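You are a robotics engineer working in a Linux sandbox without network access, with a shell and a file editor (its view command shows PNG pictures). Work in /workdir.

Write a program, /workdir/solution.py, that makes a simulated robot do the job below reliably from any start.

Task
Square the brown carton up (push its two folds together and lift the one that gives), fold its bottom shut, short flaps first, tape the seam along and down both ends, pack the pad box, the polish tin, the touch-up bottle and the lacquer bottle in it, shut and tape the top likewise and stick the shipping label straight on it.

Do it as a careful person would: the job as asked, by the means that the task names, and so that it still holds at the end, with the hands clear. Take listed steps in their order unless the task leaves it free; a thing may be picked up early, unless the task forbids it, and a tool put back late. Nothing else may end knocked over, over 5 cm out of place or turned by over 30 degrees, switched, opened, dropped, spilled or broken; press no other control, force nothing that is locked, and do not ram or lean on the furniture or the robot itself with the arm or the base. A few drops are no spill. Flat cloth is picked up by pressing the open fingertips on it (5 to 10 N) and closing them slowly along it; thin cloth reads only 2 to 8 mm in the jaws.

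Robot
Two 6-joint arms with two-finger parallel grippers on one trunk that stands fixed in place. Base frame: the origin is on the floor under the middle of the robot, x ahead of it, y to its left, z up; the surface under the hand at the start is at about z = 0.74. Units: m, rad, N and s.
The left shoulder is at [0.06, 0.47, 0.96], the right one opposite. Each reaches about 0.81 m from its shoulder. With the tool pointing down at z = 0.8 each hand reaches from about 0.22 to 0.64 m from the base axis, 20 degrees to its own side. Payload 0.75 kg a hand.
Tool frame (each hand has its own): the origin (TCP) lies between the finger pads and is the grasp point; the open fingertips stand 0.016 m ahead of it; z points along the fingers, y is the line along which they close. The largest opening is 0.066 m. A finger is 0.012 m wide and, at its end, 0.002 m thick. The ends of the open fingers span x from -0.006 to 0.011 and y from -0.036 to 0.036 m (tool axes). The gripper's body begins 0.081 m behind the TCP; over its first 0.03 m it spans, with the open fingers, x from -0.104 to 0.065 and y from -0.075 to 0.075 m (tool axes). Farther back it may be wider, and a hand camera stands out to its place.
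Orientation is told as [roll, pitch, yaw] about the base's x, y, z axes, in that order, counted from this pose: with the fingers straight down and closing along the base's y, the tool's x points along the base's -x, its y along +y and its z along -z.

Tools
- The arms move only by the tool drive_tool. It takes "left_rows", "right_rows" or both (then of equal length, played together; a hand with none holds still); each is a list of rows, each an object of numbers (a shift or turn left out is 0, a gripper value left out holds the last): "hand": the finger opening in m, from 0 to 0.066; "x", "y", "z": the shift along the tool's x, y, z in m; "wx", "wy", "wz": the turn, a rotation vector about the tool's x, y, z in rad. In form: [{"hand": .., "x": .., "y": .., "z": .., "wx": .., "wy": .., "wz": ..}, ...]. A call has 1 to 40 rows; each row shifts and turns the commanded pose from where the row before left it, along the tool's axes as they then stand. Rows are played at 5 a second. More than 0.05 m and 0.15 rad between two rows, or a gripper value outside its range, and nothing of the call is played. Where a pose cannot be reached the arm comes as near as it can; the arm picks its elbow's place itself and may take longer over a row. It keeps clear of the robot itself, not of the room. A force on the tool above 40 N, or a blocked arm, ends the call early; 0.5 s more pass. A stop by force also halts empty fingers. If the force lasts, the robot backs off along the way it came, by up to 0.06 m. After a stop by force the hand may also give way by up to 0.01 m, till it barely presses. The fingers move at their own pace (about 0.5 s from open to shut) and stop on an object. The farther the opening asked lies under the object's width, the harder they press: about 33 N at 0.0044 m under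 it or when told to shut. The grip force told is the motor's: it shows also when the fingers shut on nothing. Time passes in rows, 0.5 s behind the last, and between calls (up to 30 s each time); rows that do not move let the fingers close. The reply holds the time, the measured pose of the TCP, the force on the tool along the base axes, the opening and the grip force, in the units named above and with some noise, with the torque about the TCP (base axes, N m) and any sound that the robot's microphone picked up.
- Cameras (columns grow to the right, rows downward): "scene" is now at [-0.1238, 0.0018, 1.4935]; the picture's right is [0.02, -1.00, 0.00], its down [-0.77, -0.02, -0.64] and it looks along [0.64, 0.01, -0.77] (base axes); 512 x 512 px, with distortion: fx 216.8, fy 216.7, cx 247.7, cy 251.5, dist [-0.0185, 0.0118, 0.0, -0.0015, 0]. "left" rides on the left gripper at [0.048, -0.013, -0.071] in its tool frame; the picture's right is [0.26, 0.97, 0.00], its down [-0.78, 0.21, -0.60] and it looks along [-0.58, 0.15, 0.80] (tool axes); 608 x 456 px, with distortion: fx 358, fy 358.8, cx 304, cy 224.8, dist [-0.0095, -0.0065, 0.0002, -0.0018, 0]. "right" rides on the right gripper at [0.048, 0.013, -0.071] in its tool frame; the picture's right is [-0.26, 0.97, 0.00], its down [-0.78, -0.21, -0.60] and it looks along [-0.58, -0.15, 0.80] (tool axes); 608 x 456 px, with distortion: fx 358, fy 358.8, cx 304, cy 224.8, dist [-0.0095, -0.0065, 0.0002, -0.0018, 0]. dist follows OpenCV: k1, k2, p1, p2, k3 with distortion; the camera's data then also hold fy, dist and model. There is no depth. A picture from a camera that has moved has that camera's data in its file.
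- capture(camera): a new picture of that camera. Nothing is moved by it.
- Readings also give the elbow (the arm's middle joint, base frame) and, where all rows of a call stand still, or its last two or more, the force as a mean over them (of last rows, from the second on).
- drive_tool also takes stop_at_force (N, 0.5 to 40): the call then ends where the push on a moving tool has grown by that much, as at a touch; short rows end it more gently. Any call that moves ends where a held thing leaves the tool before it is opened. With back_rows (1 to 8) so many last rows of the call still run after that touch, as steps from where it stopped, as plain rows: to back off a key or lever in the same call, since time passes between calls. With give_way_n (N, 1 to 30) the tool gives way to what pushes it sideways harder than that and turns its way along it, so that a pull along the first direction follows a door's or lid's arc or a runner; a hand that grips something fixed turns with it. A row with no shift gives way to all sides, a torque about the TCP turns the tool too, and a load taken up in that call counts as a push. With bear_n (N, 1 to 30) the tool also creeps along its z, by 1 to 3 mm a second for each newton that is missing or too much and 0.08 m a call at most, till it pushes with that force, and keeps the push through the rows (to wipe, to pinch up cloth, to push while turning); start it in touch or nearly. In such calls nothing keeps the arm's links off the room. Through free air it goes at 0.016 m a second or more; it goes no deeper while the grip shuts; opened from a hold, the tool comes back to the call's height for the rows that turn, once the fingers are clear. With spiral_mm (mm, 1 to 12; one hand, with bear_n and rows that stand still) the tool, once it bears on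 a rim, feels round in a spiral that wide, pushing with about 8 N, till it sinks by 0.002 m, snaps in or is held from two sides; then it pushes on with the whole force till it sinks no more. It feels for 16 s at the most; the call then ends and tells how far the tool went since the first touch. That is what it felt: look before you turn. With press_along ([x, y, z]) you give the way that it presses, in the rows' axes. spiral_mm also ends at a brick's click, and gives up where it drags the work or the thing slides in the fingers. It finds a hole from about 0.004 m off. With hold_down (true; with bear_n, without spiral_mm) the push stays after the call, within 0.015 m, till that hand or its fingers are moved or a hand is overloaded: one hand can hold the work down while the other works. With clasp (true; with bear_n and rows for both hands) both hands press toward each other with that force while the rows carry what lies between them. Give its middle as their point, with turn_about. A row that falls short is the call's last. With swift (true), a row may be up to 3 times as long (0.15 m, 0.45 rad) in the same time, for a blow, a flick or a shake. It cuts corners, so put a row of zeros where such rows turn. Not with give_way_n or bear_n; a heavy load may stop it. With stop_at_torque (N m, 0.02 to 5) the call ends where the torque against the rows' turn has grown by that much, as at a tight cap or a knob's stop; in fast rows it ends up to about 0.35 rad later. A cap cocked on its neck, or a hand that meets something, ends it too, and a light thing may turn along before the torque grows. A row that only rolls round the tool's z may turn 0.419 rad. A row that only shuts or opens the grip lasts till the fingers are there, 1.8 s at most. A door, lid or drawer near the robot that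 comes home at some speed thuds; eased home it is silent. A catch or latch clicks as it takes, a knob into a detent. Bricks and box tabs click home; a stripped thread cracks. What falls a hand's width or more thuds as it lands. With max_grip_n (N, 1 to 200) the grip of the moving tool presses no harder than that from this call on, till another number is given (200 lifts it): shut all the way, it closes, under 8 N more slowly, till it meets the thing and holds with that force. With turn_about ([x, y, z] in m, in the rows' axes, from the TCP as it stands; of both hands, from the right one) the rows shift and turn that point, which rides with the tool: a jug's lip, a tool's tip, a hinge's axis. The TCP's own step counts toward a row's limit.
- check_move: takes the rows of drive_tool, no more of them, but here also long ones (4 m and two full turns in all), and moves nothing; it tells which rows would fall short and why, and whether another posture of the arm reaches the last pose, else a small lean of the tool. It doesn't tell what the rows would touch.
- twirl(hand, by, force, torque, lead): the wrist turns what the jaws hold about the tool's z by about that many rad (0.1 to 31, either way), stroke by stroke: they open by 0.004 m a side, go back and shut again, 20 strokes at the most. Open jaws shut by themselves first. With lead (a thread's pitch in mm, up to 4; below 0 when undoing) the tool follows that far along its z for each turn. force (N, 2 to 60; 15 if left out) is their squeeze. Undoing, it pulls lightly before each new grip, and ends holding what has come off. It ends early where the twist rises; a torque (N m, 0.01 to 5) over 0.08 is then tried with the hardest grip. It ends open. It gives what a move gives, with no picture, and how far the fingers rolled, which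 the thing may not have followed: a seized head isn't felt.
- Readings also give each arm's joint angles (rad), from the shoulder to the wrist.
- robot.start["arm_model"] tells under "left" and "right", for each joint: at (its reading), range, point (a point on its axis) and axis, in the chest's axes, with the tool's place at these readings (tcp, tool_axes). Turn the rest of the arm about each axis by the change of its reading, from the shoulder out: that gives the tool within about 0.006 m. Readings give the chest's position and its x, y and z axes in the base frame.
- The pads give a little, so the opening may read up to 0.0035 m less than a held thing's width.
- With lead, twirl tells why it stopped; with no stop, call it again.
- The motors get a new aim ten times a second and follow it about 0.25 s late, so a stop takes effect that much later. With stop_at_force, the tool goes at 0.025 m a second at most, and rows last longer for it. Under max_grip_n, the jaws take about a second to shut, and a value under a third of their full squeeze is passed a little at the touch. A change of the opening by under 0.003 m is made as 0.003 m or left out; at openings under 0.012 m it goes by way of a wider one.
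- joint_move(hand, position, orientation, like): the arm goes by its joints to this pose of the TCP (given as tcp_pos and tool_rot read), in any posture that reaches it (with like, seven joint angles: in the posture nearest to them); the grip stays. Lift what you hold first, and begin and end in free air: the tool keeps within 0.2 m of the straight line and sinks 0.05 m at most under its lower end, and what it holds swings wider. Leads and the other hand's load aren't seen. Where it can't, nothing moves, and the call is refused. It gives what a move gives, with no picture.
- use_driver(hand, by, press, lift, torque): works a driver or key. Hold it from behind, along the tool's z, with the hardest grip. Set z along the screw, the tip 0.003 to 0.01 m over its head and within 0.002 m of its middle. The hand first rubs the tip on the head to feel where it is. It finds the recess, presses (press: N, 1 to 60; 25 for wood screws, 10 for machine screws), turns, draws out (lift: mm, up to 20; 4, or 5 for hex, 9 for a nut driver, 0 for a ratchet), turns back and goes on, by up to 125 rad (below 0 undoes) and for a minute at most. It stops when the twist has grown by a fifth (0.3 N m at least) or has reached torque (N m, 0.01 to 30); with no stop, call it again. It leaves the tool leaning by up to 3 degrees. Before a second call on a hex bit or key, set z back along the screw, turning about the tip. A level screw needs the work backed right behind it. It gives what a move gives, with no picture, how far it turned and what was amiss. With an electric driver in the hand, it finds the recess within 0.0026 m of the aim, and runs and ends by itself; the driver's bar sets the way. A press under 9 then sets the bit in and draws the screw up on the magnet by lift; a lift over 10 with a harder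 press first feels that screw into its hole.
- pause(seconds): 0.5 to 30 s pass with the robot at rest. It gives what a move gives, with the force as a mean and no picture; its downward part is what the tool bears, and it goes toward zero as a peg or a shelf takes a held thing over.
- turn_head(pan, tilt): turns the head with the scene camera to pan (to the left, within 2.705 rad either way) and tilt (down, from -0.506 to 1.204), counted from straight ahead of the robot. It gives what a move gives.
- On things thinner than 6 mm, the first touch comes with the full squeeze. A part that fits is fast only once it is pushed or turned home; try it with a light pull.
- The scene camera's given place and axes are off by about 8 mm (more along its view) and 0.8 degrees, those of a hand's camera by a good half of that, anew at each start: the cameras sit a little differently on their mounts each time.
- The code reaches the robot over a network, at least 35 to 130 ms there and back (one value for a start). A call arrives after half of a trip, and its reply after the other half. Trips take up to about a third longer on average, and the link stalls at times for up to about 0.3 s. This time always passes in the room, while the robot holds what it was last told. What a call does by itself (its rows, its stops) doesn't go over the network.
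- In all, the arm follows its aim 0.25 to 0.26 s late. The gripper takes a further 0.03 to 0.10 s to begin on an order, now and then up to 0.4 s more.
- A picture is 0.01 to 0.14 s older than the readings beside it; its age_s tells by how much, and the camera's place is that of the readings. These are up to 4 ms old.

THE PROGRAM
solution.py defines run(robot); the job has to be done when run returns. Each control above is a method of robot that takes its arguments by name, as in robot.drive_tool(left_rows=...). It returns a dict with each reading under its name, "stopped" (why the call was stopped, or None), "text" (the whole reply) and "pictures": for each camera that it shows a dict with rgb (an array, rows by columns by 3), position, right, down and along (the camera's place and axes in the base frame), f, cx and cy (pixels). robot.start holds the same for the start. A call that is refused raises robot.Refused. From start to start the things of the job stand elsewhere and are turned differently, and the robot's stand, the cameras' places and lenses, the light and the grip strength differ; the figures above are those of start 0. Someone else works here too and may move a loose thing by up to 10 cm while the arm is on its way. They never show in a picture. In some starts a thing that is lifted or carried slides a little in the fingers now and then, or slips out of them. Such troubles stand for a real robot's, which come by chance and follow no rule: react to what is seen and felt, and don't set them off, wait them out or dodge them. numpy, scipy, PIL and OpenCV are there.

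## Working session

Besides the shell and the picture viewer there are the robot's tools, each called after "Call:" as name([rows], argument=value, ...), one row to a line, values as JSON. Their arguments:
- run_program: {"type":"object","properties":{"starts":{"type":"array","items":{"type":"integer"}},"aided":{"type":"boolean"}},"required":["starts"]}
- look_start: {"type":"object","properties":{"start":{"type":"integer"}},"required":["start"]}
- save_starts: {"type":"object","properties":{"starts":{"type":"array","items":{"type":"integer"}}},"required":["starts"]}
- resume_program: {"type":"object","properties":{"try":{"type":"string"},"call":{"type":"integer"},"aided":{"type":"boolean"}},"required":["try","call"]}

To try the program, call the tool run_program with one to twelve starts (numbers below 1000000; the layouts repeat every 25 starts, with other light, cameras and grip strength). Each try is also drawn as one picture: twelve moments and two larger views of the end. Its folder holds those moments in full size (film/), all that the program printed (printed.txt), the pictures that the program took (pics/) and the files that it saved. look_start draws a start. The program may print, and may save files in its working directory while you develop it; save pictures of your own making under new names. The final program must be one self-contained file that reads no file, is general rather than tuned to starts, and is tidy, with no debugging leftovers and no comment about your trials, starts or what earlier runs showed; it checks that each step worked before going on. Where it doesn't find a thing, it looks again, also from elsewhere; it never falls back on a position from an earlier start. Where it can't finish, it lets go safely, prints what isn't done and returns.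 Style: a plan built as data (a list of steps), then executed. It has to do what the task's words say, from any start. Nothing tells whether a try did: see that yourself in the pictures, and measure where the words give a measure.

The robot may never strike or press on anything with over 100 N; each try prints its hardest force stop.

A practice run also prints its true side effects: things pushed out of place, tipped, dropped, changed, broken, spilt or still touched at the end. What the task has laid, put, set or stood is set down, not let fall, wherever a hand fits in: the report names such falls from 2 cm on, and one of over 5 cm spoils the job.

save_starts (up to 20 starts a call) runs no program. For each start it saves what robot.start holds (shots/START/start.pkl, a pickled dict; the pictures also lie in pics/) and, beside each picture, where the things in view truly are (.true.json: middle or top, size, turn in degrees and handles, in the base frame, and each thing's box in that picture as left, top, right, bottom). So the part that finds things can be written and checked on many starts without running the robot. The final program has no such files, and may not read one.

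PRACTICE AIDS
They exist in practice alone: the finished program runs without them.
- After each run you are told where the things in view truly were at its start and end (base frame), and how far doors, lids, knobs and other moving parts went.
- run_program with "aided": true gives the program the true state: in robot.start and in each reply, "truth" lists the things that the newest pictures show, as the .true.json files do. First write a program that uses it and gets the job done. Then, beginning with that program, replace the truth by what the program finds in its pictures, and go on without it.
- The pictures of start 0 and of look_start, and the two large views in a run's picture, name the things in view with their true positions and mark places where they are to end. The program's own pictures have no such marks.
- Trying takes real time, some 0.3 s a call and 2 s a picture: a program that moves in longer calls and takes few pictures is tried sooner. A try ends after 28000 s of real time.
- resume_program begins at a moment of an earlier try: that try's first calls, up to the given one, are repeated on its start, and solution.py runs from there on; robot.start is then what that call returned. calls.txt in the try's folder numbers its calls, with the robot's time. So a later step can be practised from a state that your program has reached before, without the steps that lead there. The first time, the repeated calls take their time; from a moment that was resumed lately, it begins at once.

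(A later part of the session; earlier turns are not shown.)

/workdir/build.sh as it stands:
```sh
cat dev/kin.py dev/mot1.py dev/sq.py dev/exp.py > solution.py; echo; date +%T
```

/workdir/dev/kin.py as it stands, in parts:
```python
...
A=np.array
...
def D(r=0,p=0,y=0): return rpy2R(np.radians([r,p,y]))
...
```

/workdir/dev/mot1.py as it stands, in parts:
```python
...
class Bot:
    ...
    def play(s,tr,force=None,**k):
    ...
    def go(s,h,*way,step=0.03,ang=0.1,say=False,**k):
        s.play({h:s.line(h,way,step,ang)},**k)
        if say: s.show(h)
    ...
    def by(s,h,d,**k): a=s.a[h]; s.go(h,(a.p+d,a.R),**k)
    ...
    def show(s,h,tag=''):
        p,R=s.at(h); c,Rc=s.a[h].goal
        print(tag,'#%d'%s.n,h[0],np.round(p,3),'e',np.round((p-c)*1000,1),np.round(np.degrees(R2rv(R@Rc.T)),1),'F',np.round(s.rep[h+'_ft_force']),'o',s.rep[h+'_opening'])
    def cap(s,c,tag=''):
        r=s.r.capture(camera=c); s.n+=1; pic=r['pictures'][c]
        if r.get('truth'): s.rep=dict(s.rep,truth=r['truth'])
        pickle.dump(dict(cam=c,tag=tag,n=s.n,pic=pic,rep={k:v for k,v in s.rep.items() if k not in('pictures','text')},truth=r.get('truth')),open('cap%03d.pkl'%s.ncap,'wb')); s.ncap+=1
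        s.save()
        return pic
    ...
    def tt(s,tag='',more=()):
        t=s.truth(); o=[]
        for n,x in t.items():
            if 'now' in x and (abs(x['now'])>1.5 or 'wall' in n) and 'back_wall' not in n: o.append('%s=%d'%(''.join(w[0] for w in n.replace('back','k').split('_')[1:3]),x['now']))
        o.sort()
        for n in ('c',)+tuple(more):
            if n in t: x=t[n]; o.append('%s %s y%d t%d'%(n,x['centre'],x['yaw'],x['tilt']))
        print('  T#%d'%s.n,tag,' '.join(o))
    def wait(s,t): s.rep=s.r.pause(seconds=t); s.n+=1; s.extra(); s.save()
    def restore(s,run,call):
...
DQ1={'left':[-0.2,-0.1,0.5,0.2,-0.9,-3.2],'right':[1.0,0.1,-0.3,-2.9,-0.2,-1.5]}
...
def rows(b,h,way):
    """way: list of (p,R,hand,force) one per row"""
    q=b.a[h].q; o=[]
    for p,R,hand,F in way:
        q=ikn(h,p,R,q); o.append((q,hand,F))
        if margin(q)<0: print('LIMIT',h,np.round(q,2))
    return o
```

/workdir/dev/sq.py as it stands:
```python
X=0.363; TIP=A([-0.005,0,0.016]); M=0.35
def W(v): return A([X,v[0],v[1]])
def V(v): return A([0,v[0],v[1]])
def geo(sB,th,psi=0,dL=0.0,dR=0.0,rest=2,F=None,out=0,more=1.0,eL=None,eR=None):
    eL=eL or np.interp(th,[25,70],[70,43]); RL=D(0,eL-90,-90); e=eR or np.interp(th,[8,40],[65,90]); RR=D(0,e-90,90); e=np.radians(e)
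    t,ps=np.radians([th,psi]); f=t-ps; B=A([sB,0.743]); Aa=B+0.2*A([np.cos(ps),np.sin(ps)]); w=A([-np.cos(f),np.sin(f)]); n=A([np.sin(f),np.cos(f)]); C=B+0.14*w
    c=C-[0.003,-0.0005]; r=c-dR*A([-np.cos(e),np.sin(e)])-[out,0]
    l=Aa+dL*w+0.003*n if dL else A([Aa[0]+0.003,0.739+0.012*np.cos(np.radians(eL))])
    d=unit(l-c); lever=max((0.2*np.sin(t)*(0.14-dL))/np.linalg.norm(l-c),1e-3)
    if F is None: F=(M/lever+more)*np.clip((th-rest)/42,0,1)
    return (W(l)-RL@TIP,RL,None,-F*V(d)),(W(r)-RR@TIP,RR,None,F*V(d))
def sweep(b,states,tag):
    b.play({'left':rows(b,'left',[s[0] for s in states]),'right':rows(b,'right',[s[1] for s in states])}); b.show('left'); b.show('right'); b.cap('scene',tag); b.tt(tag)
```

```bash
cd /workdir
cat > dev/exp.py <<'E'
def run(robot):
    b=Bot(robot,DQ1); sB=-0.017; b.restore('027',24); M=0.25; X=0.356; O=0.05
    def C(t): t=np.radians(t); return A([X,sB-0.14*np.cos(t),0.743+0.14*np.sin(t)])
    def force(t,rest,Fz):
        m=M/0.14*np.clip((t-rest)/45,0,1.8); t=np.radians(t)
        Fy=(m+Fz*np.cos(t))/np.sin(t)
        return A([0,Fy,-Fz]) if Fy>0 or t<1.6 else A([0,0,m/np.cos(t)])
    def right(t,Fz,rest=44,up=0):
        rho=np.interp(t,[120,150],[14,32]); RR=D(rho,0,0); f=np.radians(t)
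        p2=C(t)+[0,O-0.003,0.003]-RR@[0,O/2,0.016]
        p1=C(t)+0.009*A([0,np.cos(f),-np.sin(f)])+0.003*A([0,-np.sin(f),-np.cos(f)])-RR@[0,-O/2,0.016]
        k=np.interp(t,[95,125],[0,1])
        return p2*(1-k)+p1*k+A([0,-1,1])*up,RR,None,force(t,rest,Fz)
    r=right(44,0); RR=r[1]
    b.go('right',(b.Rt.p+[0,-0.01,0.08],b.Rt.R,O),(r[0]+[0,-0.01,0.04],RR)); b.go('right',(r[0]+[0,-0.01,0.003],RR),r[:2],step=0.006); b.tt()
    ts=np.arange(44,84,3); rr=[right(t,np.interp(t,[44,50,70,83],[0,2,3,7])) for t in ts]
    b.play({'right':rows(b,'right',rr),'left':[(b.L.q,None,A([0,-r[3][1]*0.6,0])) for r in rr]}); b.show('right'); b.cap('scene'); b.tt(83)
    b.go('left',(b.L.p+[0,0.02,0.02],b.L.R),([X,0.35,1.0],b.L.R),force=dict(left=[0,0,0])); b.tt('left away')
    b.play({'right':rows(b,'right',[right(t,7) for t in np.arange(85,126,3)])}); b.show('right'); b.cap('scene'); b.tt(124)
    for t0,t1 in ((127,152),(154,178)):
        b.play({'right':rows(b,'right',[right(t,7) for t in np.arange(t0,t1,2.5)])}); b.show('right'); b.cap('scene'); b.tt(t1)
    b.wait(20); b.tt('held')
    b.play({'right':rows(b,'right',[right(t,5,rest=85) for t in np.arange(174,118,-3)])}); b.show('right'); b.tt(120)
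    b.play({'right':rows(b,'right',[right(t,np.interp(t,[85,110],[0,5]),rest=85,up=np.interp(t,[65,90],[0.01,0])) for t in np.arange(117,64,-3)])}); b.show('right'); b.cap('scene'); b.tt('rest')
    b.wait(20); b.tt('later')
E
sh build.sh
```

```text
07:02:03
```

Call:
resume_program(try="027_start1", call=24, aided=true)

```text
start 1: the program crashed; ended at 153 s after 13 calls; force stops 1, the hardest at 40 N; side effects: parcel right is still touched; picture: runs/030_start1/film.png
truly, at the start (base frame, m): brown carton middle [0.363, 0.145, 0.742], turned -90.0 degrees; pad box middle [0.604, 0.056, 0.754], turned 46.0 degrees; brown carton inside top [0.318, 0.145, 0.813], turned -90.0 degrees; polish tin middle [0.437, -0.235, 0.753], turned 12.0 degrees; touch-up bottle middle [0.598, -0.302, 0.777], turned -30.0 degrees; lacquer bottle middle [0.612, -0.198, 0.777], turned -174.0 degrees; shipping label middle [0.576, 0.24, 0.815], turned -90.0 degrees; brown carton back wall middle [0.363, 0.005, 0.751], turned to 178.0 degrees (shut 90.0, open 0.0); brown carton back bottom flap middle [0.277, 0.005, 0.751], turned to 0.0 degrees (shut 90.0, open 0.0); brown carton left bottom flap middle [0.28, 0.175, 0.748], turned to 0.0 degrees (shut 90.0, open 0.0); brown carton back top flap middle [0.449, 0.005, 0.751], turned to 0.0 degrees (shut 90.0, open 0.0); brown carton left wall middle [0.363, 0.175, 0.748], turned to 2.0 degrees (shut 90.0, open 0.0); brown carton front bottom flap middle [0.277, 0.145, 0.742], turned to 0.0 degrees (shut 90.0, open 0.0); brown carton left top flap middle [0.445, 0.175, 0.748], turned to 0.0 degrees (shut 90.0, open 0.0); brown carton front top flap middle [0.449, 0.145, 0.742], turned to 0.0 degrees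 (shut 90.0, open 0.0); red tape gun middle [0.406, 0.384, 0.769], turned 2.0 degrees
truly, at the end (base frame, m): brown carton middle [0.369, 0.141, 0.742], turned -92.0 degrees; pad box middle [0.604, 0.056, 0.754], turned 46.0 degrees; brown carton inside top [0.325, 0.143, 0.813], turned -92.0 degrees; polish tin middle [0.437, -0.235, 0.753], turned 12.0 degrees; touch-up bottle middle [0.598, -0.302, 0.777], turned -30.0 degrees; lacquer bottle middle [0.612, -0.198, 0.777], turned -174.0 degrees; shipping label middle [0.576, 0.24, 0.815], turned -90.0 degrees; brown carton right wall middle [0.367, 0.09, 0.795], turned to 134.9 degrees (shut 90.0, open 0.0); brown carton right bottom flap middle [0.285, 0.093, 0.794], turned to -0.0 degrees (shut 90.0, open 0.0); brown carton back wall middle [0.373, 0.24, 0.845], turned to 45.1 degrees (shut 90.0, open 0.0); brown carton right top flap middle [0.45, 0.086, 0.794], turned to -0.0 degrees (shut 90.0, open 0.0); brown carton back bottom flap middle [0.287, 0.244, 0.845], turned to 0.0 degrees (shut 90.0, open 0.0); brown carton back top flap middle [0.46, 0.237, 0.845], turned to 0.0 degrees (shut 90.0, open 0.0); brown carton front bottom flap middle [0.283, 0.145, 0.742], turned to 0.1 degrees (shut 90.0, open 0.0); brown carton front top flap middle [0.456, 0.138, 0.742], turned to 0.0 degrees (shut 90.0, open 0.0); brown carton left wall middle [0.376, 0.292, 0.792], turned to 134.9 degrees (shut 90.0, open 0.0)
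truly, parts that move: brown carton back wall turns from 90 (shut) to 0 (open) degrees: 178 at the start, 45 to 178 on the way, 45.1 at the end; brown carton back bottom flap turns from 90 (shut) to 0 (open) degrees: 0 at the start, 0 to 0 on the way, 0 at the end; brown carton left bottom flap turns from 90 (shut) to 0 (open) degrees: 0 at the start, 0 to 0 on the way, 0 at the end; brown carton back top flap turns from 90 (shut) to 0 (open) degrees: 0 at the start, 0 to 0 on the way, 0 at the end; brown carton left wall turns from 90 (shut) to 0 (open) degrees: 2 at the start, 2 to 135 on the way, 134.9 at the end; brown carton front bottom flap turns from 90 (shut) to 0 (open) degrees: 0 at the start, 0 to 0.1 on the way, 0.1 at the end; brown carton left top flap turns from 90 (shut) to 0 (open) degrees: 0 at the start, 0 to 0 on the way, 0 at the end; brown carton front top flap turns from 90 (shut) to 0 (open) degrees: 0 at the start, 0 to 0 on the way, 0 at the end
  T#26  lw=42 rw=42 c [0.355, 0.085, 0.742] y-89 t0
 #27 r [ 0.356 -0.017  0.897] e [-0.2 -1.7  2.3] [ 0.3 -0.5  0.1] F [ -8. -13.   6.] o 0.0514
  T#28 83 lw=82 rw=82 c [0.356, 0.084, 0.742] y-89 t0
  T#29 left away lw=82 rw=82 c [0.356, 0.084, 0.742] y-89 t0
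 #30 r [0.355 0.071 0.874] e [-1.1 -2.3 -1.2] [-0.8  0.1 -0.2] F [-3. -5.  5.] o 0.0502
  T#31 124 lw=123 rw=123 c [0.356, 0.085, 0.742] y-89 t0
 #32 r [0.361 0.11  0.858] e [ 4.6  3.  19.1] [ 1.6 -0.6 -0.4] F [ 5.  5. 16.] o 0.0494
  T#33 152 lw=135 rw=135 c [0.362, 0.118, 0.742] y-91 t0
   > 34 stopped in row 7 (right hand): the force on the tool passed its limit at 40 N (the readings are from after the stop); the commanded pose is now the measured one
 #34 r [0.367 0.131 0.859] e [0. 0. 0.] [0. 0. 0.] F [6. 8. 1.] o 0.0499
  T#35 178 lw=135 rw=135 c [0.369, 0.141, 0.742] y-92 t0
  T#36 held lw=134 rw=134 c [0.369, 0.141, 0.742] y-92 t0
Traceback (most recent call last):
  File "solution.py", line 223, in run
    b.play({'right':rows(b,'right',[right(t,5,rest=85) for t in np.arange(174,118,-3)])}); b.show('right'); b.tt(120)
    ~~~~~~^^^^^^^^^^^^^^^^^^^^^^^^^^^^^^^^^^^^^^^^^^^^^^^^^^^^^^^^^^^^^^^^^^^^^^^^^^^^^^^
  File "solution.py", line 109, in play
    s.rep=s.r.drive_tool(**args,**k); s.n+=1; s.extra()
          ~~~~~~~~~~~~~~^^^^^^^^^^^^
Refused: row 1 steps farther than a row can; nothing moved
```

```bash
cd /workdir; ls dev runs | head -80; cat dev/exp.py
```

```text
dev:
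base0.py
cal.py
cal2.py
crop.py
exp.py
kin.py
lay.py
mont.py
mot0.py
mot1.py
sq.py
vis0.py

runs:
003_start1
004_start1
005_start1
006_start1
007_start1
008_start1
008_start2
009_start1
009_start2
010_start1
011_start1
012_start1
013_start1
014_start1
015_start1
016_start1
017_start1
018_start1
019_start1
020_start1
021_start1
022_start1
023_start1
024_start1
025_start1
026_start1
027_start1
028_start1
029_start1
030_start1
def run(robot):
    b=Bot(robot,DQ1); sB=-0.017; b.restore('027',24); M=0.25; X=0.356; O=0.05
    def C(t): t=np.radians(t); return A([X,sB-0.14*np.cos(t),0.743+0.14*np.sin(t)])
    def force(t,rest,Fz):
        m=M/0.14*np.clip((t-rest)/45,0,1.8); t=np.radians(t)
        Fy=(m+Fz*np.cos(t))/np.sin(t)
        return A([0,Fy,-Fz]) if Fy>0 or t<1.6 else A([0,0,m/np.cos(t)])
    def right(t,Fz,rest=44,up=0):
        rho=np.interp(t,[120,150],[14,32]); RR=D(rho,0,0); f=np.radians(t)
        p2=C(t)+[0,O-0.003,0.003]-RR@[0,O/2,0.016]
        p1=C(t)+0.009*A([0,np.cos(f),-np.sin(f)])+0.003*A([0,-np.sin(f),-np.cos(f)])-RR@[0,-O/2,0.016]
        k=np.interp(t,[95,125],[0,1])
        return p2*(1-k)+p1*k+A([0,-1,1])*up,RR,None,force(t,rest,Fz)
    r=right(44,0); RR=r[1]
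    b.go('right',(b.Rt.p+[0,-0.01,0.08],b.Rt.R,O),(r[0]+[0,-0.01,0.04],RR)); b.go('right',(r[0]+[0,-0.01,0.003],RR),r[:2],step=0.006); b.tt()
    ts=np.arange(44,84,3); rr=[right(t,np.interp(t,[44,50,70,83],[0,2,3,7])) for t in ts]
    b.play({'right':rows(b,'right',rr),'left':[(b.L.q,None,A([0,-r[3][1]*0.6,0])) for r in rr]}); b.show('right'); b.cap('scene'); b.tt(83)
    b.go('left',(b.L.p+[0,0.02,0.02],b.L.R),([X,0.35,1.0],b.L.R),force=dict(left=[0,0,0])); b.tt('left away')
    b.play({'right':rows(b,'right',[right(t,7) for t in np.arange(85,126,3)])}); b.show('right'); b.cap('scene'); b.tt(124)
    for t0,t1 in ((127,152),(154,178)):
        b.play({'right':rows(b,'right',[right(t,7) for t in np.arange(t0,t1,2.5)])}); b.show('right'); b.cap('scene'); b.tt(t1)
    b.wait(20); b.tt('held')
    b.play({'right':rows(b,'right',[right(t,5,rest=85) for t in np.arange(174,118,-3)])}); b.show('right'); b.tt(120)
    b.play({'right':rows(b,'right',[right(t,np.interp(t,[85,110],[0,5]),rest=85,up=np.interp(t,[65,90],[0.01,0])) for t in np.arange(117,64,-3)])}); b.show('right'); b.cap('scene'); b.tt('rest')
    b.wait(20); b.tt('later')
```

```bash
cd /workdir; cat dev/kin.py dev/mot1.py dev/sq.py
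```

```text
import numpy as np, cv2, pickle, math, time
from scipy.spatial.transform import Rotation as Rot
R0=np.diag([-1.,1.,-1.])
A=np.array
def Rx(a): c,s=np.cos(a),np.sin(a); return A([[1,0,0],[0,c,-s],[0,s,c]])
def Ry(a): c,s=np.cos(a),np.sin(a); return A([[c,0,s],[0,1,0],[-s,0,c]])
def Rz(a): c,s=np.cos(a),np.sin(a); return A([[c,-s,0],[s,c,0],[0,0,1]])
def rv2R(v): return Rot.from_rotvec(v).as_matrix()
def R2rv(R): return Rot.from_matrix(R).as_rotvec()
def unit(v): v=A(v,float); return v/np.linalg.norm(v)
def rpy2R(r): return Rot.from_euler('xyz',r).as_matrix()@R0
def R2rpy(R): return Rot.from_matrix(R@R0).as_euler('xyz')
def D(r=0,p=0,y=0): return rpy2R(np.radians([r,p,y]))
def frame_zy(z,y):
    z=unit(z); y=unit(A(y,float)-z*np.dot(y,z)); return np.c_[np.cross(y,z),y,z]
def frame_zx(z,x):
    z=unit(z); x=unit(A(x,float)-z*np.dot(x,z)); return np.c_[x,np.cross(z,x),z]
SH={'left':A([0.06,0.47,0.96]),'right':A([0.06,-0.47,0.96])}
SG={'left':-1.,'right':1.}
L1=math.hypot(0.3,0.06); A1=math.atan2(0.06,0.3); L2=0.3; L3=0.1997
QLO=A([-3.054,-1.815,0.035,-3.054,-1.8326,-3.054]); QHI=A([3.054,1.2217,3.1067,3.054,2.199,3.054])
def fk(h,q,full=False):
    s=SG[h]; Ra=Rz(s*q[0]); e=SH[h]+Ra@Ry(q[1]+A1)@A([0,0,L1]); Rf=Ra@Ry(q[1]+q[2]); w=e+Rf[:,2]*L2
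    R=Rf@Rz(s*q[3])@Ry(q[4])@Rz(s*q[5]); p=w+R[:,2]*L3
    return (p,R,e,w) if full else (p,R)
def ik(h,p,R,flip=False):
    s=SG[h]; w=A(p)-R[:,2]*L3-SH[h]; az=math.atan2(w[1],w[0]); r=math.hypot(w[0],w[1]); d=np.linalg.norm(w)
    c=(d*d-L1*L1-L2*L2)/(2*L1*L2)
    if abs(c)>1: return None
    b=math.acos(c); a=math.atan2(r,w[2])-math.atan2(L2*math.sin(b),L1+L2*c)
    q1=a-A1; q2=b+A1
    M=(Rz(az)@Ry(q1+q2)).T@R
    q4=math.acos(np.clip(M[2,2],-1,1)); q3=math.atan2(M[1,2],M[0,2]); q5=math.atan2(M[2,1],-M[2,0])
    if flip:
        q4=-q4; q3=q3-math.copysign(math.pi,q3); q5=q5-math.copysign(math.pi,q5)
    return A([s*az,q1,q2,s*q3,q4,s*q5])
def margin(q): return -1 if q is None else float(min((q-QLO).min(),(QHI-q).min()))
def q6(rep,h): q=rep[h+'_joint angles']; return A(q[:2]+q[3:])
CAMP={'left':A([0.048,-0.013,-0.071]),'right':A([0.048,0.013,-0.071])}
def camR(h):
    s=-SG[h]; return frame_zx([-0.58,0.15*s,0.80],[0.26*s,0.97,0])
def pose(rep,h): return A(rep[h+'_tcp_pos']),rpy2R(rep[h+'_tool_rot'])
def look_pose(h,target,direction,dist,xhint):
    """tool pose whose camera looks at target along direction"""
    Rc=frame_zy(direction,xhint); R=Rc@camR(h).T
    return A(target)-unit(direction)*dist-R@CAMP[h],R
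FRIC=A([0.0022,0.003,0.006,0.0035,0.004,0.0025]); FRIC_LOAD=A([0,0.0017,0,0,0,0]); SAG=A([0,0.0031,0.0026,0.011,0,0])
STIFF=A([70,420,360,60,70,12.])
def axes(h,q):
    s=SG[h]; p,R,e,w=fk(h,q,True); Ra=Rz(s*q[0]); Rf=Ra@Ry(q[1]+q[2]); R4=Rf@Rz(s*q[3])
    return [(SH[h],A([0,0,s])),(SH[h],Ra[:,1]),(e,Ra[:,1]),(w,s*Rf[:,2]),(w,R4[:,1]),(w,s*R[:,2])]
def grav(h,q,load=None):
    p,R,e,w=fk(h,q,True); ms=[(0.8,SH[h]+(e-SH[h])*0.68,1),(0.32,e+(w-e)*0.35,2),(0.41,e+(w-e)*0.8,3),(0.12,w+R[:,2]*0.045,4),(0.6,w+R[:,2]*0.105-R[:,0]*0.015,5)]
    if load is not None: ms.append((load[0],p+R@load[1],5))
    return A([sum(np.cross(c-o,[0,0,-9.81*m])@a for m,c,k in ms if k>=j) for j,(o,a) in enumerate(axes(h,q))])
def ikn(h,p,R,near):
    qs=[q for q in (ik(h,p,R),ik(h,p,R,True)) if q is not None]
    if not qs: raise RuntimeError('no ik %s %s'%(h,p))
    return min(qs,key=lambda q:np.abs(q-near).max())
class Arm:
    def __init__(s,h,rep):
        s.h=h; s.dq=np.zeros(6); s.cmd=pose(rep,h); s.q=ik(h,*s.cmd); s.dir=np.zeros(6); s.trim=np.zeros(6); s.load=None; s.force=np.zeros(3); s.fpt=np.zeros(3)
    @property
    def goal(s): return fk(s.h,s.q)
    @property
    def p(s): return s.goal[0]
    @property
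    def R(s): return s.goal[1]
    def comp(s,q):
        g=grav(s.h,q); f=FRIC+FRIC_LOAD*abs(g)
        s.dir=np.clip(s.dir+(q-s.q)/f*2,-1,1); s.q=q
        p,R=fk(s.h,q); tau=A([np.cross(p+R@s.fpt-o,s.force)@a for o,a in axes(s.h,q)])
        if s.load is not None: tau=tau-(grav(s.h,q,s.load)-g)
        return fk(s.h,q-s.dq+s.dir*f-SAG*g+s.trim+tau/STIFF)
class Bot:
    def __init__(s,robot,dq=None):
        s.r=robot; s.rep=robot.start; s.a={h:Arm(h,s.rep) for h in SH}; s.n=0; s.ncap=0; s.L=s.a['left']; s.Rt=s.a['right']
        for h in dq or (): s.a[h].dq=np.radians(dq[h]); s.a[h].q=s.a[h].q+s.a[h].dq
    def qm(s,h): a=s.a[h]; return ikn(h,*pose(s.rep,h),a.q)+a.dq
    def at(s,h): return fk(h,s.qm(h))
    def sync(s,h,p,R):
        a=s.a[h]; q=ik(h,A(p,float),R); a.trim[:]=0; a.cmd=a.comp(q); c=a.cmd
        s.rep=s.r.joint_move(hand=h,position=[float(x) for x in c[0]],orientation=[float(x) for x in R2rpy(c[1])],like=[float(x) for x in np.r_[q[:2],0,q[2:]]]); s.n+=1; s.extra(); s.save()
    def line(s,h,way,step=0.03,ang=0.1):
        a=s.a[h]; p,R=a.goal; q=a.q; out=[]
        for w in way:
            p1,R1=A(w[0],float),w[1]; hand=w[2] if len(w)>2 else None
            rv=R2rv(R.T@R1); n=max(1,int(np.ceil(max(np.linalg.norm(p1-p)/step,np.linalg.norm(rv)/ang)-1e-6)))
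            for i in range(1,n+1):
                q=ikn(h,p+(p1-p)*i/n,R@rv2R(rv*i/n),q); out.append((q,hand))
                if margin(q)<0: print('LIMIT',h,np.round(q,2))
            p,R=p1,R1
        return out
    def play(s,tr,force=None,**k):
        f0={h:s.a[h].force for h in tr}
        n=max(len(v) for v in tr.values())
        for i in range(0,n,40):
            args={}
            for h,v in tr.items():
                a=s.a[h]; v=v+[(v[-1][0],None)]*(n-len(v)); p,R=a.cmd; rows=[]
                for j,(q,hand,*ff) in enumerate(v[i:i+40]):
                    if ff: a.force=A(ff[0],float)
                    if force and h in force: a.force=f0[h]+(A(force[h],float)-f0[h])*(i+j+1)/n
                    p1,R1=a.comp(q); d=R.T@(p1-p); w=R2rv(R.T@R1)
                    r=dict(zip(('x','y','z','wx','wy','wz'),map(float,np.r_[d,w])))
                    if hand is not None: r['hand']=float(hand)
                    rows.append(r); p,R=p1,R1
                args[h+'_rows']=rows; a.cmd=(p,R)
            s.rep=s.r.drive_tool(**args,**k); s.n+=1; s.extra()
            if s.rep['stopped']:
                for h in SH:
                    a=s.a[h]; a.cmd=pose(s.rep,h); a.q=s.qm(h); a.dir[:]=0; a.force=np.zeros(3)
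            s.save(args)
            if s.rep['stopped']: break
        return s.rep
    def save(s,args=None):
        pickle.dump(dict(n=s.n,args=args,arms={h:dict(vars(a)) for h,a in s.a.items()},rep={a:v for a,v in s.rep.items() if a!='pictures'}),open('moves.pkl','ab'))
    def go(s,h,*way,step=0.03,ang=0.1,say=False,**k):
        s.play({h:s.line(h,way,step,ang)},**k)
        if say: s.show(h)
    def go2(s,l,r,step=0.03,ang=0.1,say=False,**k):
        s.play({'left':s.line('left',l,step,ang),'right':s.line('right',r,step,ang)},**k)
        if say: s.show('left'); s.show('right')
    def by(s,h,d,**k): a=s.a[h]; s.go(h,(a.p+d,a.R),**k)
    def push(s,n=6,**f): s.play({h:[(s.a[h].q,None)]*n for h in f},force=f)
    def grip(s,h,o,**k): a=s.a[h]; s.play({h:[(a.q,o),(a.q,None),(a.q,None)]},**k)
    def settle(s,*hs,n=2,tol=0.0012):
        for i in range(n):
            tr={}
            for h in hs:
                a=s.a[h]; e=a.q-s.qm(h)
                if np.linalg.norm(s.at(h)[0]-a.p)<tol and abs(e).max()<0.012: continue
                a.trim=a.trim+e; a.dir=np.where(abs(e)>0.002,np.sign(e),a.dir); tr[h]=[(a.q,None)]*2
            if not tr: break
            s.play(tr)
    def extra(s):
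        for l in s.rep['text'].split('\n'):
            if not l.startswith(('left_','right_','time:','chest ','head pan','left joints allow','right joints allow','stops so far','truth')): print('   >',s.n,l[:200])
    def show(s,h,tag=''):
        p,R=s.at(h); c,Rc=s.a[h].goal
        print(tag,'#%d'%s.n,h[0],np.round(p,3),'e',np.round((p-c)*1000,1),np.round(np.degrees(R2rv(R@Rc.T)),1),'F',np.round(s.rep[h+'_ft_force']),'o',s.rep[h+'_opening'])
    def cap(s,c,tag=''):
        r=s.r.capture(camera=c); s.n+=1; pic=r['pictures'][c]
        if r.get('truth'): s.rep=dict(s.rep,truth=r['truth'])
        pickle.dump(dict(cam=c,tag=tag,n=s.n,pic=pic,rep={k:v for k,v in s.rep.items() if k not in('pictures','text')},truth=r.get('truth')),open('cap%03d.pkl'%s.ncap,'wb')); s.ncap+=1
        s.save()
        return pic
    def truth(s):
        return {x['name'].replace('brown carton','c').replace(' ','_'):x for x in s.rep.get('truth') or []}
    def tt(s,tag='',more=()):
        t=s.truth(); o=[]
        for n,x in t.items():
            if 'now' in x and (abs(x['now'])>1.5 or 'wall' in n) and 'back_wall' not in n: o.append('%s=%d'%(''.join(w[0] for w in n.replace('back','k').split('_')[1:3]),x['now']))
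        o.sort()
        for n in ('c',)+tuple(more):
            if n in t: x=t[n]; o.append('%s %s y%d t%d'%(n,x['centre'],x['yaw'],x['tilt']))
        print('  T#%d'%s.n,tag,' '.join(o))
    def wait(s,t): s.rep=s.r.pause(seconds=t); s.n+=1; s.extra(); s.save()
    def restore(s,run,call):
        import glob
        f=open(glob.glob('/workdir/runs/%s*/moves.pkl'%run)[0],'rb')
        while 1:
            m=pickle.load(f)
            if m['n']==call: break
        for h in SH: vars(s.a[h]).update(m['arms'][h])
        s.n=call
        if 'left_tcp_pos' not in s.rep: s.rep=m['rep']
        s.save()
DQ1={'left':[-0.2,-0.1,0.5,0.2,-0.9,-3.2],'right':[1.0,0.1,-0.3,-2.9,-0.2,-1.5]}
def gun_pose(b):
    g=b.truth()['red_tape_gun']; R=Rz(np.radians(g['yaw'])); return A(g['centre'])-R@[-.1415,.0505,0],R
def gunR(a,travel,up=(0,0,1)):
    a=np.radians(a); t=unit(travel); n=unit(up); gx=-t*np.cos(a)-n*np.sin(a); gy=-t*np.sin(a)+n*np.cos(a); return np.c_[gx,gy,np.cross(gx,gy)]
def swing(b,h,p,R,flip=None,step=0.03,ang=0.09):
    a=b.a[h]; q=ikn(h,A(p,float),R,a.q) if flip is None else ik(h,A(p,float),R,flip)
    P=[fk(h,a.q+(q-a.q)*i/20) for i in range(21)]
    n=max(max(np.linalg.norm(u[0]-v[0])/step,np.linalg.norm(R2rv(u[1].T@v[1]))/ang) for u,v in zip(P,P[1:]))*20
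    n=int(np.ceil(max(n,abs(q-a.q).max()/0.15,1)))
    return [(a.q+(q-a.q)*i/n,None) for i in range(1,n+1)]

def rows(b,h,way):
    """way: list of (p,R,hand,force) one per row"""
    q=b.a[h].q; o=[]
    for p,R,hand,F in way:
        q=ikn(h,p,R,q); o.append((q,hand,F))
        if margin(q)<0: print('LIMIT',h,np.round(q,2))
    return o
X=0.363; TIP=A([-0.005,0,0.016]); M=0.35
def W(v): return A([X,v[0],v[1]])
def V(v): return A([0,v[0],v[1]])
def geo(sB,th,psi=0,dL=0.0,dR=0.0,rest=2,F=None,out=0,more=1.0,eL=None,eR=None):
    eL=eL or np.interp(th,[25,70],[70,43]); RL=D(0,eL-90,-90); e=eR or np.interp(th,[8,40],[65,90]); RR=D(0,e-90,90); e=np.radians(e)
    t,ps=np.radians([th,psi]); f=t-ps; B=A([sB,0.743]); Aa=B+0.2*A([np.cos(ps),np.sin(ps)]); w=A([-np.cos(f),np.sin(f)]); n=A([np.sin(f),np.cos(f)]); C=B+0.14*w
    c=C-[0.003,-0.0005]; r=c-dR*A([-np.cos(e),np.sin(e)])-[out,0]
    l=Aa+dL*w+0.003*n if dL else A([Aa[0]+0.003,0.739+0.012*np.cos(np.radians(eL))])
    d=unit(l-c); lever=max((0.2*np.sin(t)*(0.14-dL))/np.linalg.norm(l-c),1e-3)
    if F is None: F=(M/lever+more)*np.clip((th-rest)/42,0,1)
    return (W(l)-RL@TIP,RL,None,-F*V(d)),(W(r)-RR@TIP,RR,None,F*V(d))
def sweep(b,states,tag):
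    b.play({'left':rows(b,'left',[s[0] for s in states]),'right':rows(b,'right',[s[1] for s in states])}); b.show('left'); b.show('right'); b.cap('scene',tag); b.tt(tag)
```

View /workdir/start0/pics/000_scene.png

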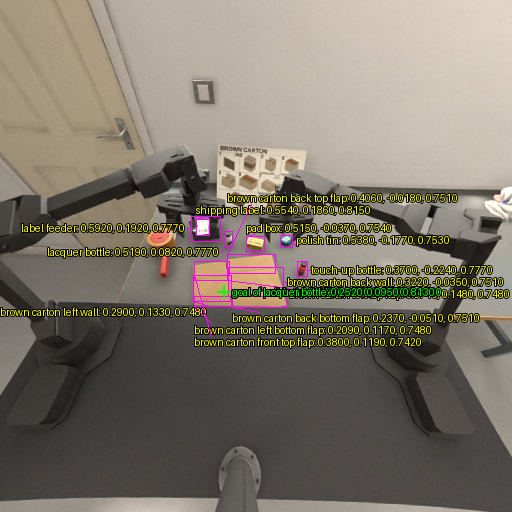

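```bash
cd /workdir; cat runs/030_start1/printed.txt | tail -40; cat runs/030_start1/calls.txt | tail -22; cat shots/1/pics/*scene*.true.json | head -120; ls shots/1 shots/1/pics
```

```text
  T#26  lw=42 rw=42 c [0.355, 0.085, 0.742] y-89 t0
 #27 r [ 0.356 -0.017  0.897] e [-0.2 -1.7  2.3] [ 0.3 -0.5  0.1] F [ -8. -13.   6.] o 0.0514
  T#28 83 lw=82 rw=82 c [0.356, 0.084, 0.742] y-89 t0
  T#29 left away lw=82 rw=82 c [0.356, 0.084, 0.742] y-89 t0
 #30 r [0.355 0.071 0.874] e [-1.1 -2.3 -1.2] [-0.8  0.1 -0.2] F [-3. -5.  5.] o 0.0502
  T#31 124 lw=123 rw=123 c [0.356, 0.085, 0.742] y-89 t0
 #32 r [0.361 0.11  0.858] e [ 4.6  3.  19.1] [ 1.6 -0.6 -0.4] F [ 5.  5. 16.] o 0.0494
  T#33 152 lw=135 rw=135 c [0.362, 0.118, 0.742] y-91 t0
   > 34 stopped in row 7 (right hand): the force on the tool passed its limit at 40 N (the readings are from after the stop); the commanded pose is now the measured one
 #34 r [0.367 0.131 0.859] e [0. 0. 0.] [0. 0. 0.] F [6. 8. 1.] o 0.0499
  T#35 178 lw=135 rw=135 c [0.369, 0.141, 0.742] y-92 t0
  T#36 held lw=134 rw=134 c [0.369, 0.141, 0.742] y-92 t0
Traceback (most recent call last):
  File "solution.py", line 223, in run
    b.play({'right':rows(b,'right',[right(t,5,rest=85) for t in np.arange(174,118,-3)])}); b.show('right'); b.tt(120)
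    ~~~~~~^^^^^^^^^^^^^^^^^^^^^^^^^^^^^^^^^^^^^^^^^^^^^^^^^^^^^^^^^^^^^^^^^^^^^^^^^^^^^^^
  File "solution.py", line 109, in play
    s.rep=s.r.drive_tool(**args,**k); s.n+=1; s.extra()
          ~~~~~~~~~~~~~~^^^^^^^^^^^^
Refused: row 1 steps farther than a row can; nothing moved
15 26.4 s capture
16 57.1 s pause
17 61.8 s drive_tool
18 82.4 s pause
19 87.2 s drive_tool
20 91.9 s drive_tool
21 96.7 s drive_tool
22 101.4 s drive_tool
23 106.3 s drive_tool
24 111.0 s drive_tool
25 115.4 s drive_tool
26 117.8 s drive_tool
27 121.3 s drive_tool
28 121.4 s capture
29 124.1 s drive_tool
30 127.5 s drive_tool
31 127.6 s capture
32 130.3 s drive_tool
33 130.4 s capture
34 132.4 s drive_tool
35 132.5 s capture
36 153.1 s pause
{"time_s": 0.0, "things": [{"name": "brown carton", "centre": [0.363, 0.145, 0.742], "size": [0.2, 0.101, 0.004], "yaw": -90.0, "tilt": 0, "foot_top_z": [0.74, 0.743]}, {"name": "pad box", "centre": [0.604, 0.056, 0.754], "size": [0.07, 0.042, 0.028], "yaw": 46.0, "tilt": 0, "foot_top_z": [0.74, 0.768], "box": [244, 230, 260, 245]}, {"name": "brown carton inside", "top": [0.318, 0.145, 0.813], "size": [0.188, 0.128], "yaw": -90.0}, {"name": "polish tin", "centre": [0.437, -0.235, 0.753], "size": [0.052, 0.052, 0.026], "yaw": 12.0, "tilt": 0, "foot_top_z": [0.74, 0.766], "box": [309, 261, 322, 274]}, {"name": "touch-up bottle", "centre": [0.598, -0.302, 0.777], "size": [0.03, 0.029, 0.074], "yaw": -30.0, "tilt": 0, "foot_top_z": [0.74, 0.814], "box": [322, 232, 332, 246]}, {"name": "lacquer bottle", "centre": [0.612, -0.198, 0.777], "size": [0.03, 0.029, 0.074], "yaw": -174.0, "tilt": 0, "foot_top_z": [0.74, 0.814], "box": [300, 228, 308, 242]}, {"name": "shipping label", "centre": [0.576, 0.24, 0.815], "size": [0.076, 0.09, 0.0], "yaw": -90.0, "tilt": 0, "foot_top_z":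 [0.814, 0.816], "box": [203, 223, 219, 237]}, {"name": "brown carton back wall", "centre": [0.363, 0.005, 0.751], "moves": "turns", "axis": [-1.0, 0.0, 0.0], "pivot": [0.363, -0.095, 0.749], "now": 178.0, "shut_open": [90.0, 0.0], "box": [234, 267, 284, 291]}, {"name": "brown carton back bottom flap", "centre": [0.277, 0.005, 0.751], "handles": [[0.249, -0.027, 0.751]], "moves": "turns", "axis": [0.0, -1.0, 0.0], "pivot": [0.312, 0.005, 0.751], "now": 0.0, "shut_open": [90.0, 0.0], "box": [234, 287, 284, 307]}, {"name": "brown carton left bottom flap", "centre": [0.28, 0.175, 0.748], "handles": [[0.253, 0.153, 0.749]], "moves": "turns", "axis": [0.0, -1.0, 0.03], "pivot": [0.316, 0.175, 0.748], "now": 0.0, "shut_open": [90.0, 0.0], "box": [199, 285, 234, 303]}, {"name": "brown carton back top flap", "centre": [0.449, 0.005, 0.751], "handles": [[0.477, 0.005, 0.751]], "moves": "turns", "axis": [0.0, 1.0, 0.0], "pivot": [0.414, 0.005, 0.751], "now": 0.0, "shut_open": [90.0, 0.0], "box": [239, 256, 283, 271]}, {"name": "brown carton left wall", "centre": [0.363, 0.175, 0.748], "moves": "turns", "axis": [-1.0, 0.0, 0.0], "pivot": [0.363, 0.105, 0.749], "now": 2.0, "shut_open": [90.0, 0.0], "box": [201, 267, 238, 286]}, {"name": "brown carton front bottom flap", "centre": [0.277, 0.145, 0.742], "handles": [[0.249, 0.177, 0.742]], "moves": "turns", "axis": [0.0, 1.0, 0.0], "pivot": [0.312, 0.145, 0.742], "now": 0.0, "shut_open": [90.0, 0.0], "box": [199, 289, 248, 306]}, {"name": "brown carton left top flap", "centre": [0.445, 0.175, 0.748], "handles": [[0.473, 0.175, 0.748]], "moves": "turns", "axis": [0.0, 1.0, -0.03], "pivot": [0.41, 0.175, 0.748], "now": 0.0, "shut_open": [90.0, 0.0], "box": [207, 255, 239, 268]}, {"name": "brown carton front top flap", "centre": [0.449,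 0.145, 0.742], "handles": [[0.477, 0.145, 0.742]], "moves": "turns", "axis": [0.0, -1.0, 0.0], "pivot": [0.414, 0.145, 0.742], "now": 0.0, "shut_open": [90.0, 0.0]}, {"name": "red tape gun", "centre": [0.406, 0.384, 0.769], "size": [0.307, 0.125, 0.058], "yaw": 2.0, "tilt": 0, "foot_top_z": [0.74, 0.798], "handles": [[0.314, 0.364, 0.769]], "box": [160, 234, 196, 296]}]}shots/1:
pics
start.pkl

shots/1/pics:
000_left.json
000_left.png
000_left.true.json
000_right.json
000_right.png
000_right.true.json
000_scene.json
000_scene.png
000_scene.true.json
```

```bash
cd /workdir; cat > dev/exp.py <<'EOF'
def run(robot):
    b=Bot(robot,DQ1); sB=-0.016; b.restore('030',31); M=0.25; X=0.356; O=0.05
    def C(t): t=np.radians(t); return A([X,sB-0.14*np.cos(t),0.743+0.14*np.sin(t)])
    def force(t,rest,Fz):
        m=M/0.14*np.clip((t-rest)/45,0,1.8); t=np.radians(t)
        Fy=(m+Fz*np.cos(t))/np.sin(t)
        return A([0,Fy,-Fz]) if Fy>0 or t<1.6 else A([0,0,m/np.cos(t)])
    def right(t,Fz,rest=44,up=0):
        rho=np.interp(t,[120,150],[14,32]); RR=D(rho,0,0); f=np.radians(t)
        p2=C(t)+[0,O-0.003,0.003]-RR@[0,O/2,0.016]
        p1=C(t)+0.009*A([0,np.cos(f),-np.sin(f)])+0.003*A([0,-np.sin(f),-np.cos(f)])-RR@[0,-O/2,0.016]
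        k=np.interp(t,[95,125],[0,1])
        return p2*(1-k)+p1*k+A([0,-1,1])*up,RR,None,force(t,rest,Fz)
    b.play({'right':rows(b,'right',[right(t,7) for t in np.arange(126,135.1,1.5)])}); b.show('right'); b.cap('scene'); b.tt(135)
    b.wait(25); b.tt('held')
    b.play({'right':rows(b,'right',[right(t,5,rest=85) for t in np.arange(133,109,-3)])}); b.show('right'); b.tt(110)
    for t0,t1 in ((107,96),(95,86),(85,76),(74,60)):
        b.play({'right':rows(b,'right',[right(t,np.interp(t,[85,110],[0,5]),rest=85,up=np.interp(t,[65,100],[0.012,0])) for t in np.arange(t0,t1,-3)])}); b.show('right'); b.cap('scene'); b.tt(t1)
    b.by('right',[0,-0.01,0.06]); b.cap('scene'); b.tt('free')
    b.wait(20); b.tt('later')
EOF
./build.sh
```

```text
bash: ./build.sh: Permission denied
```

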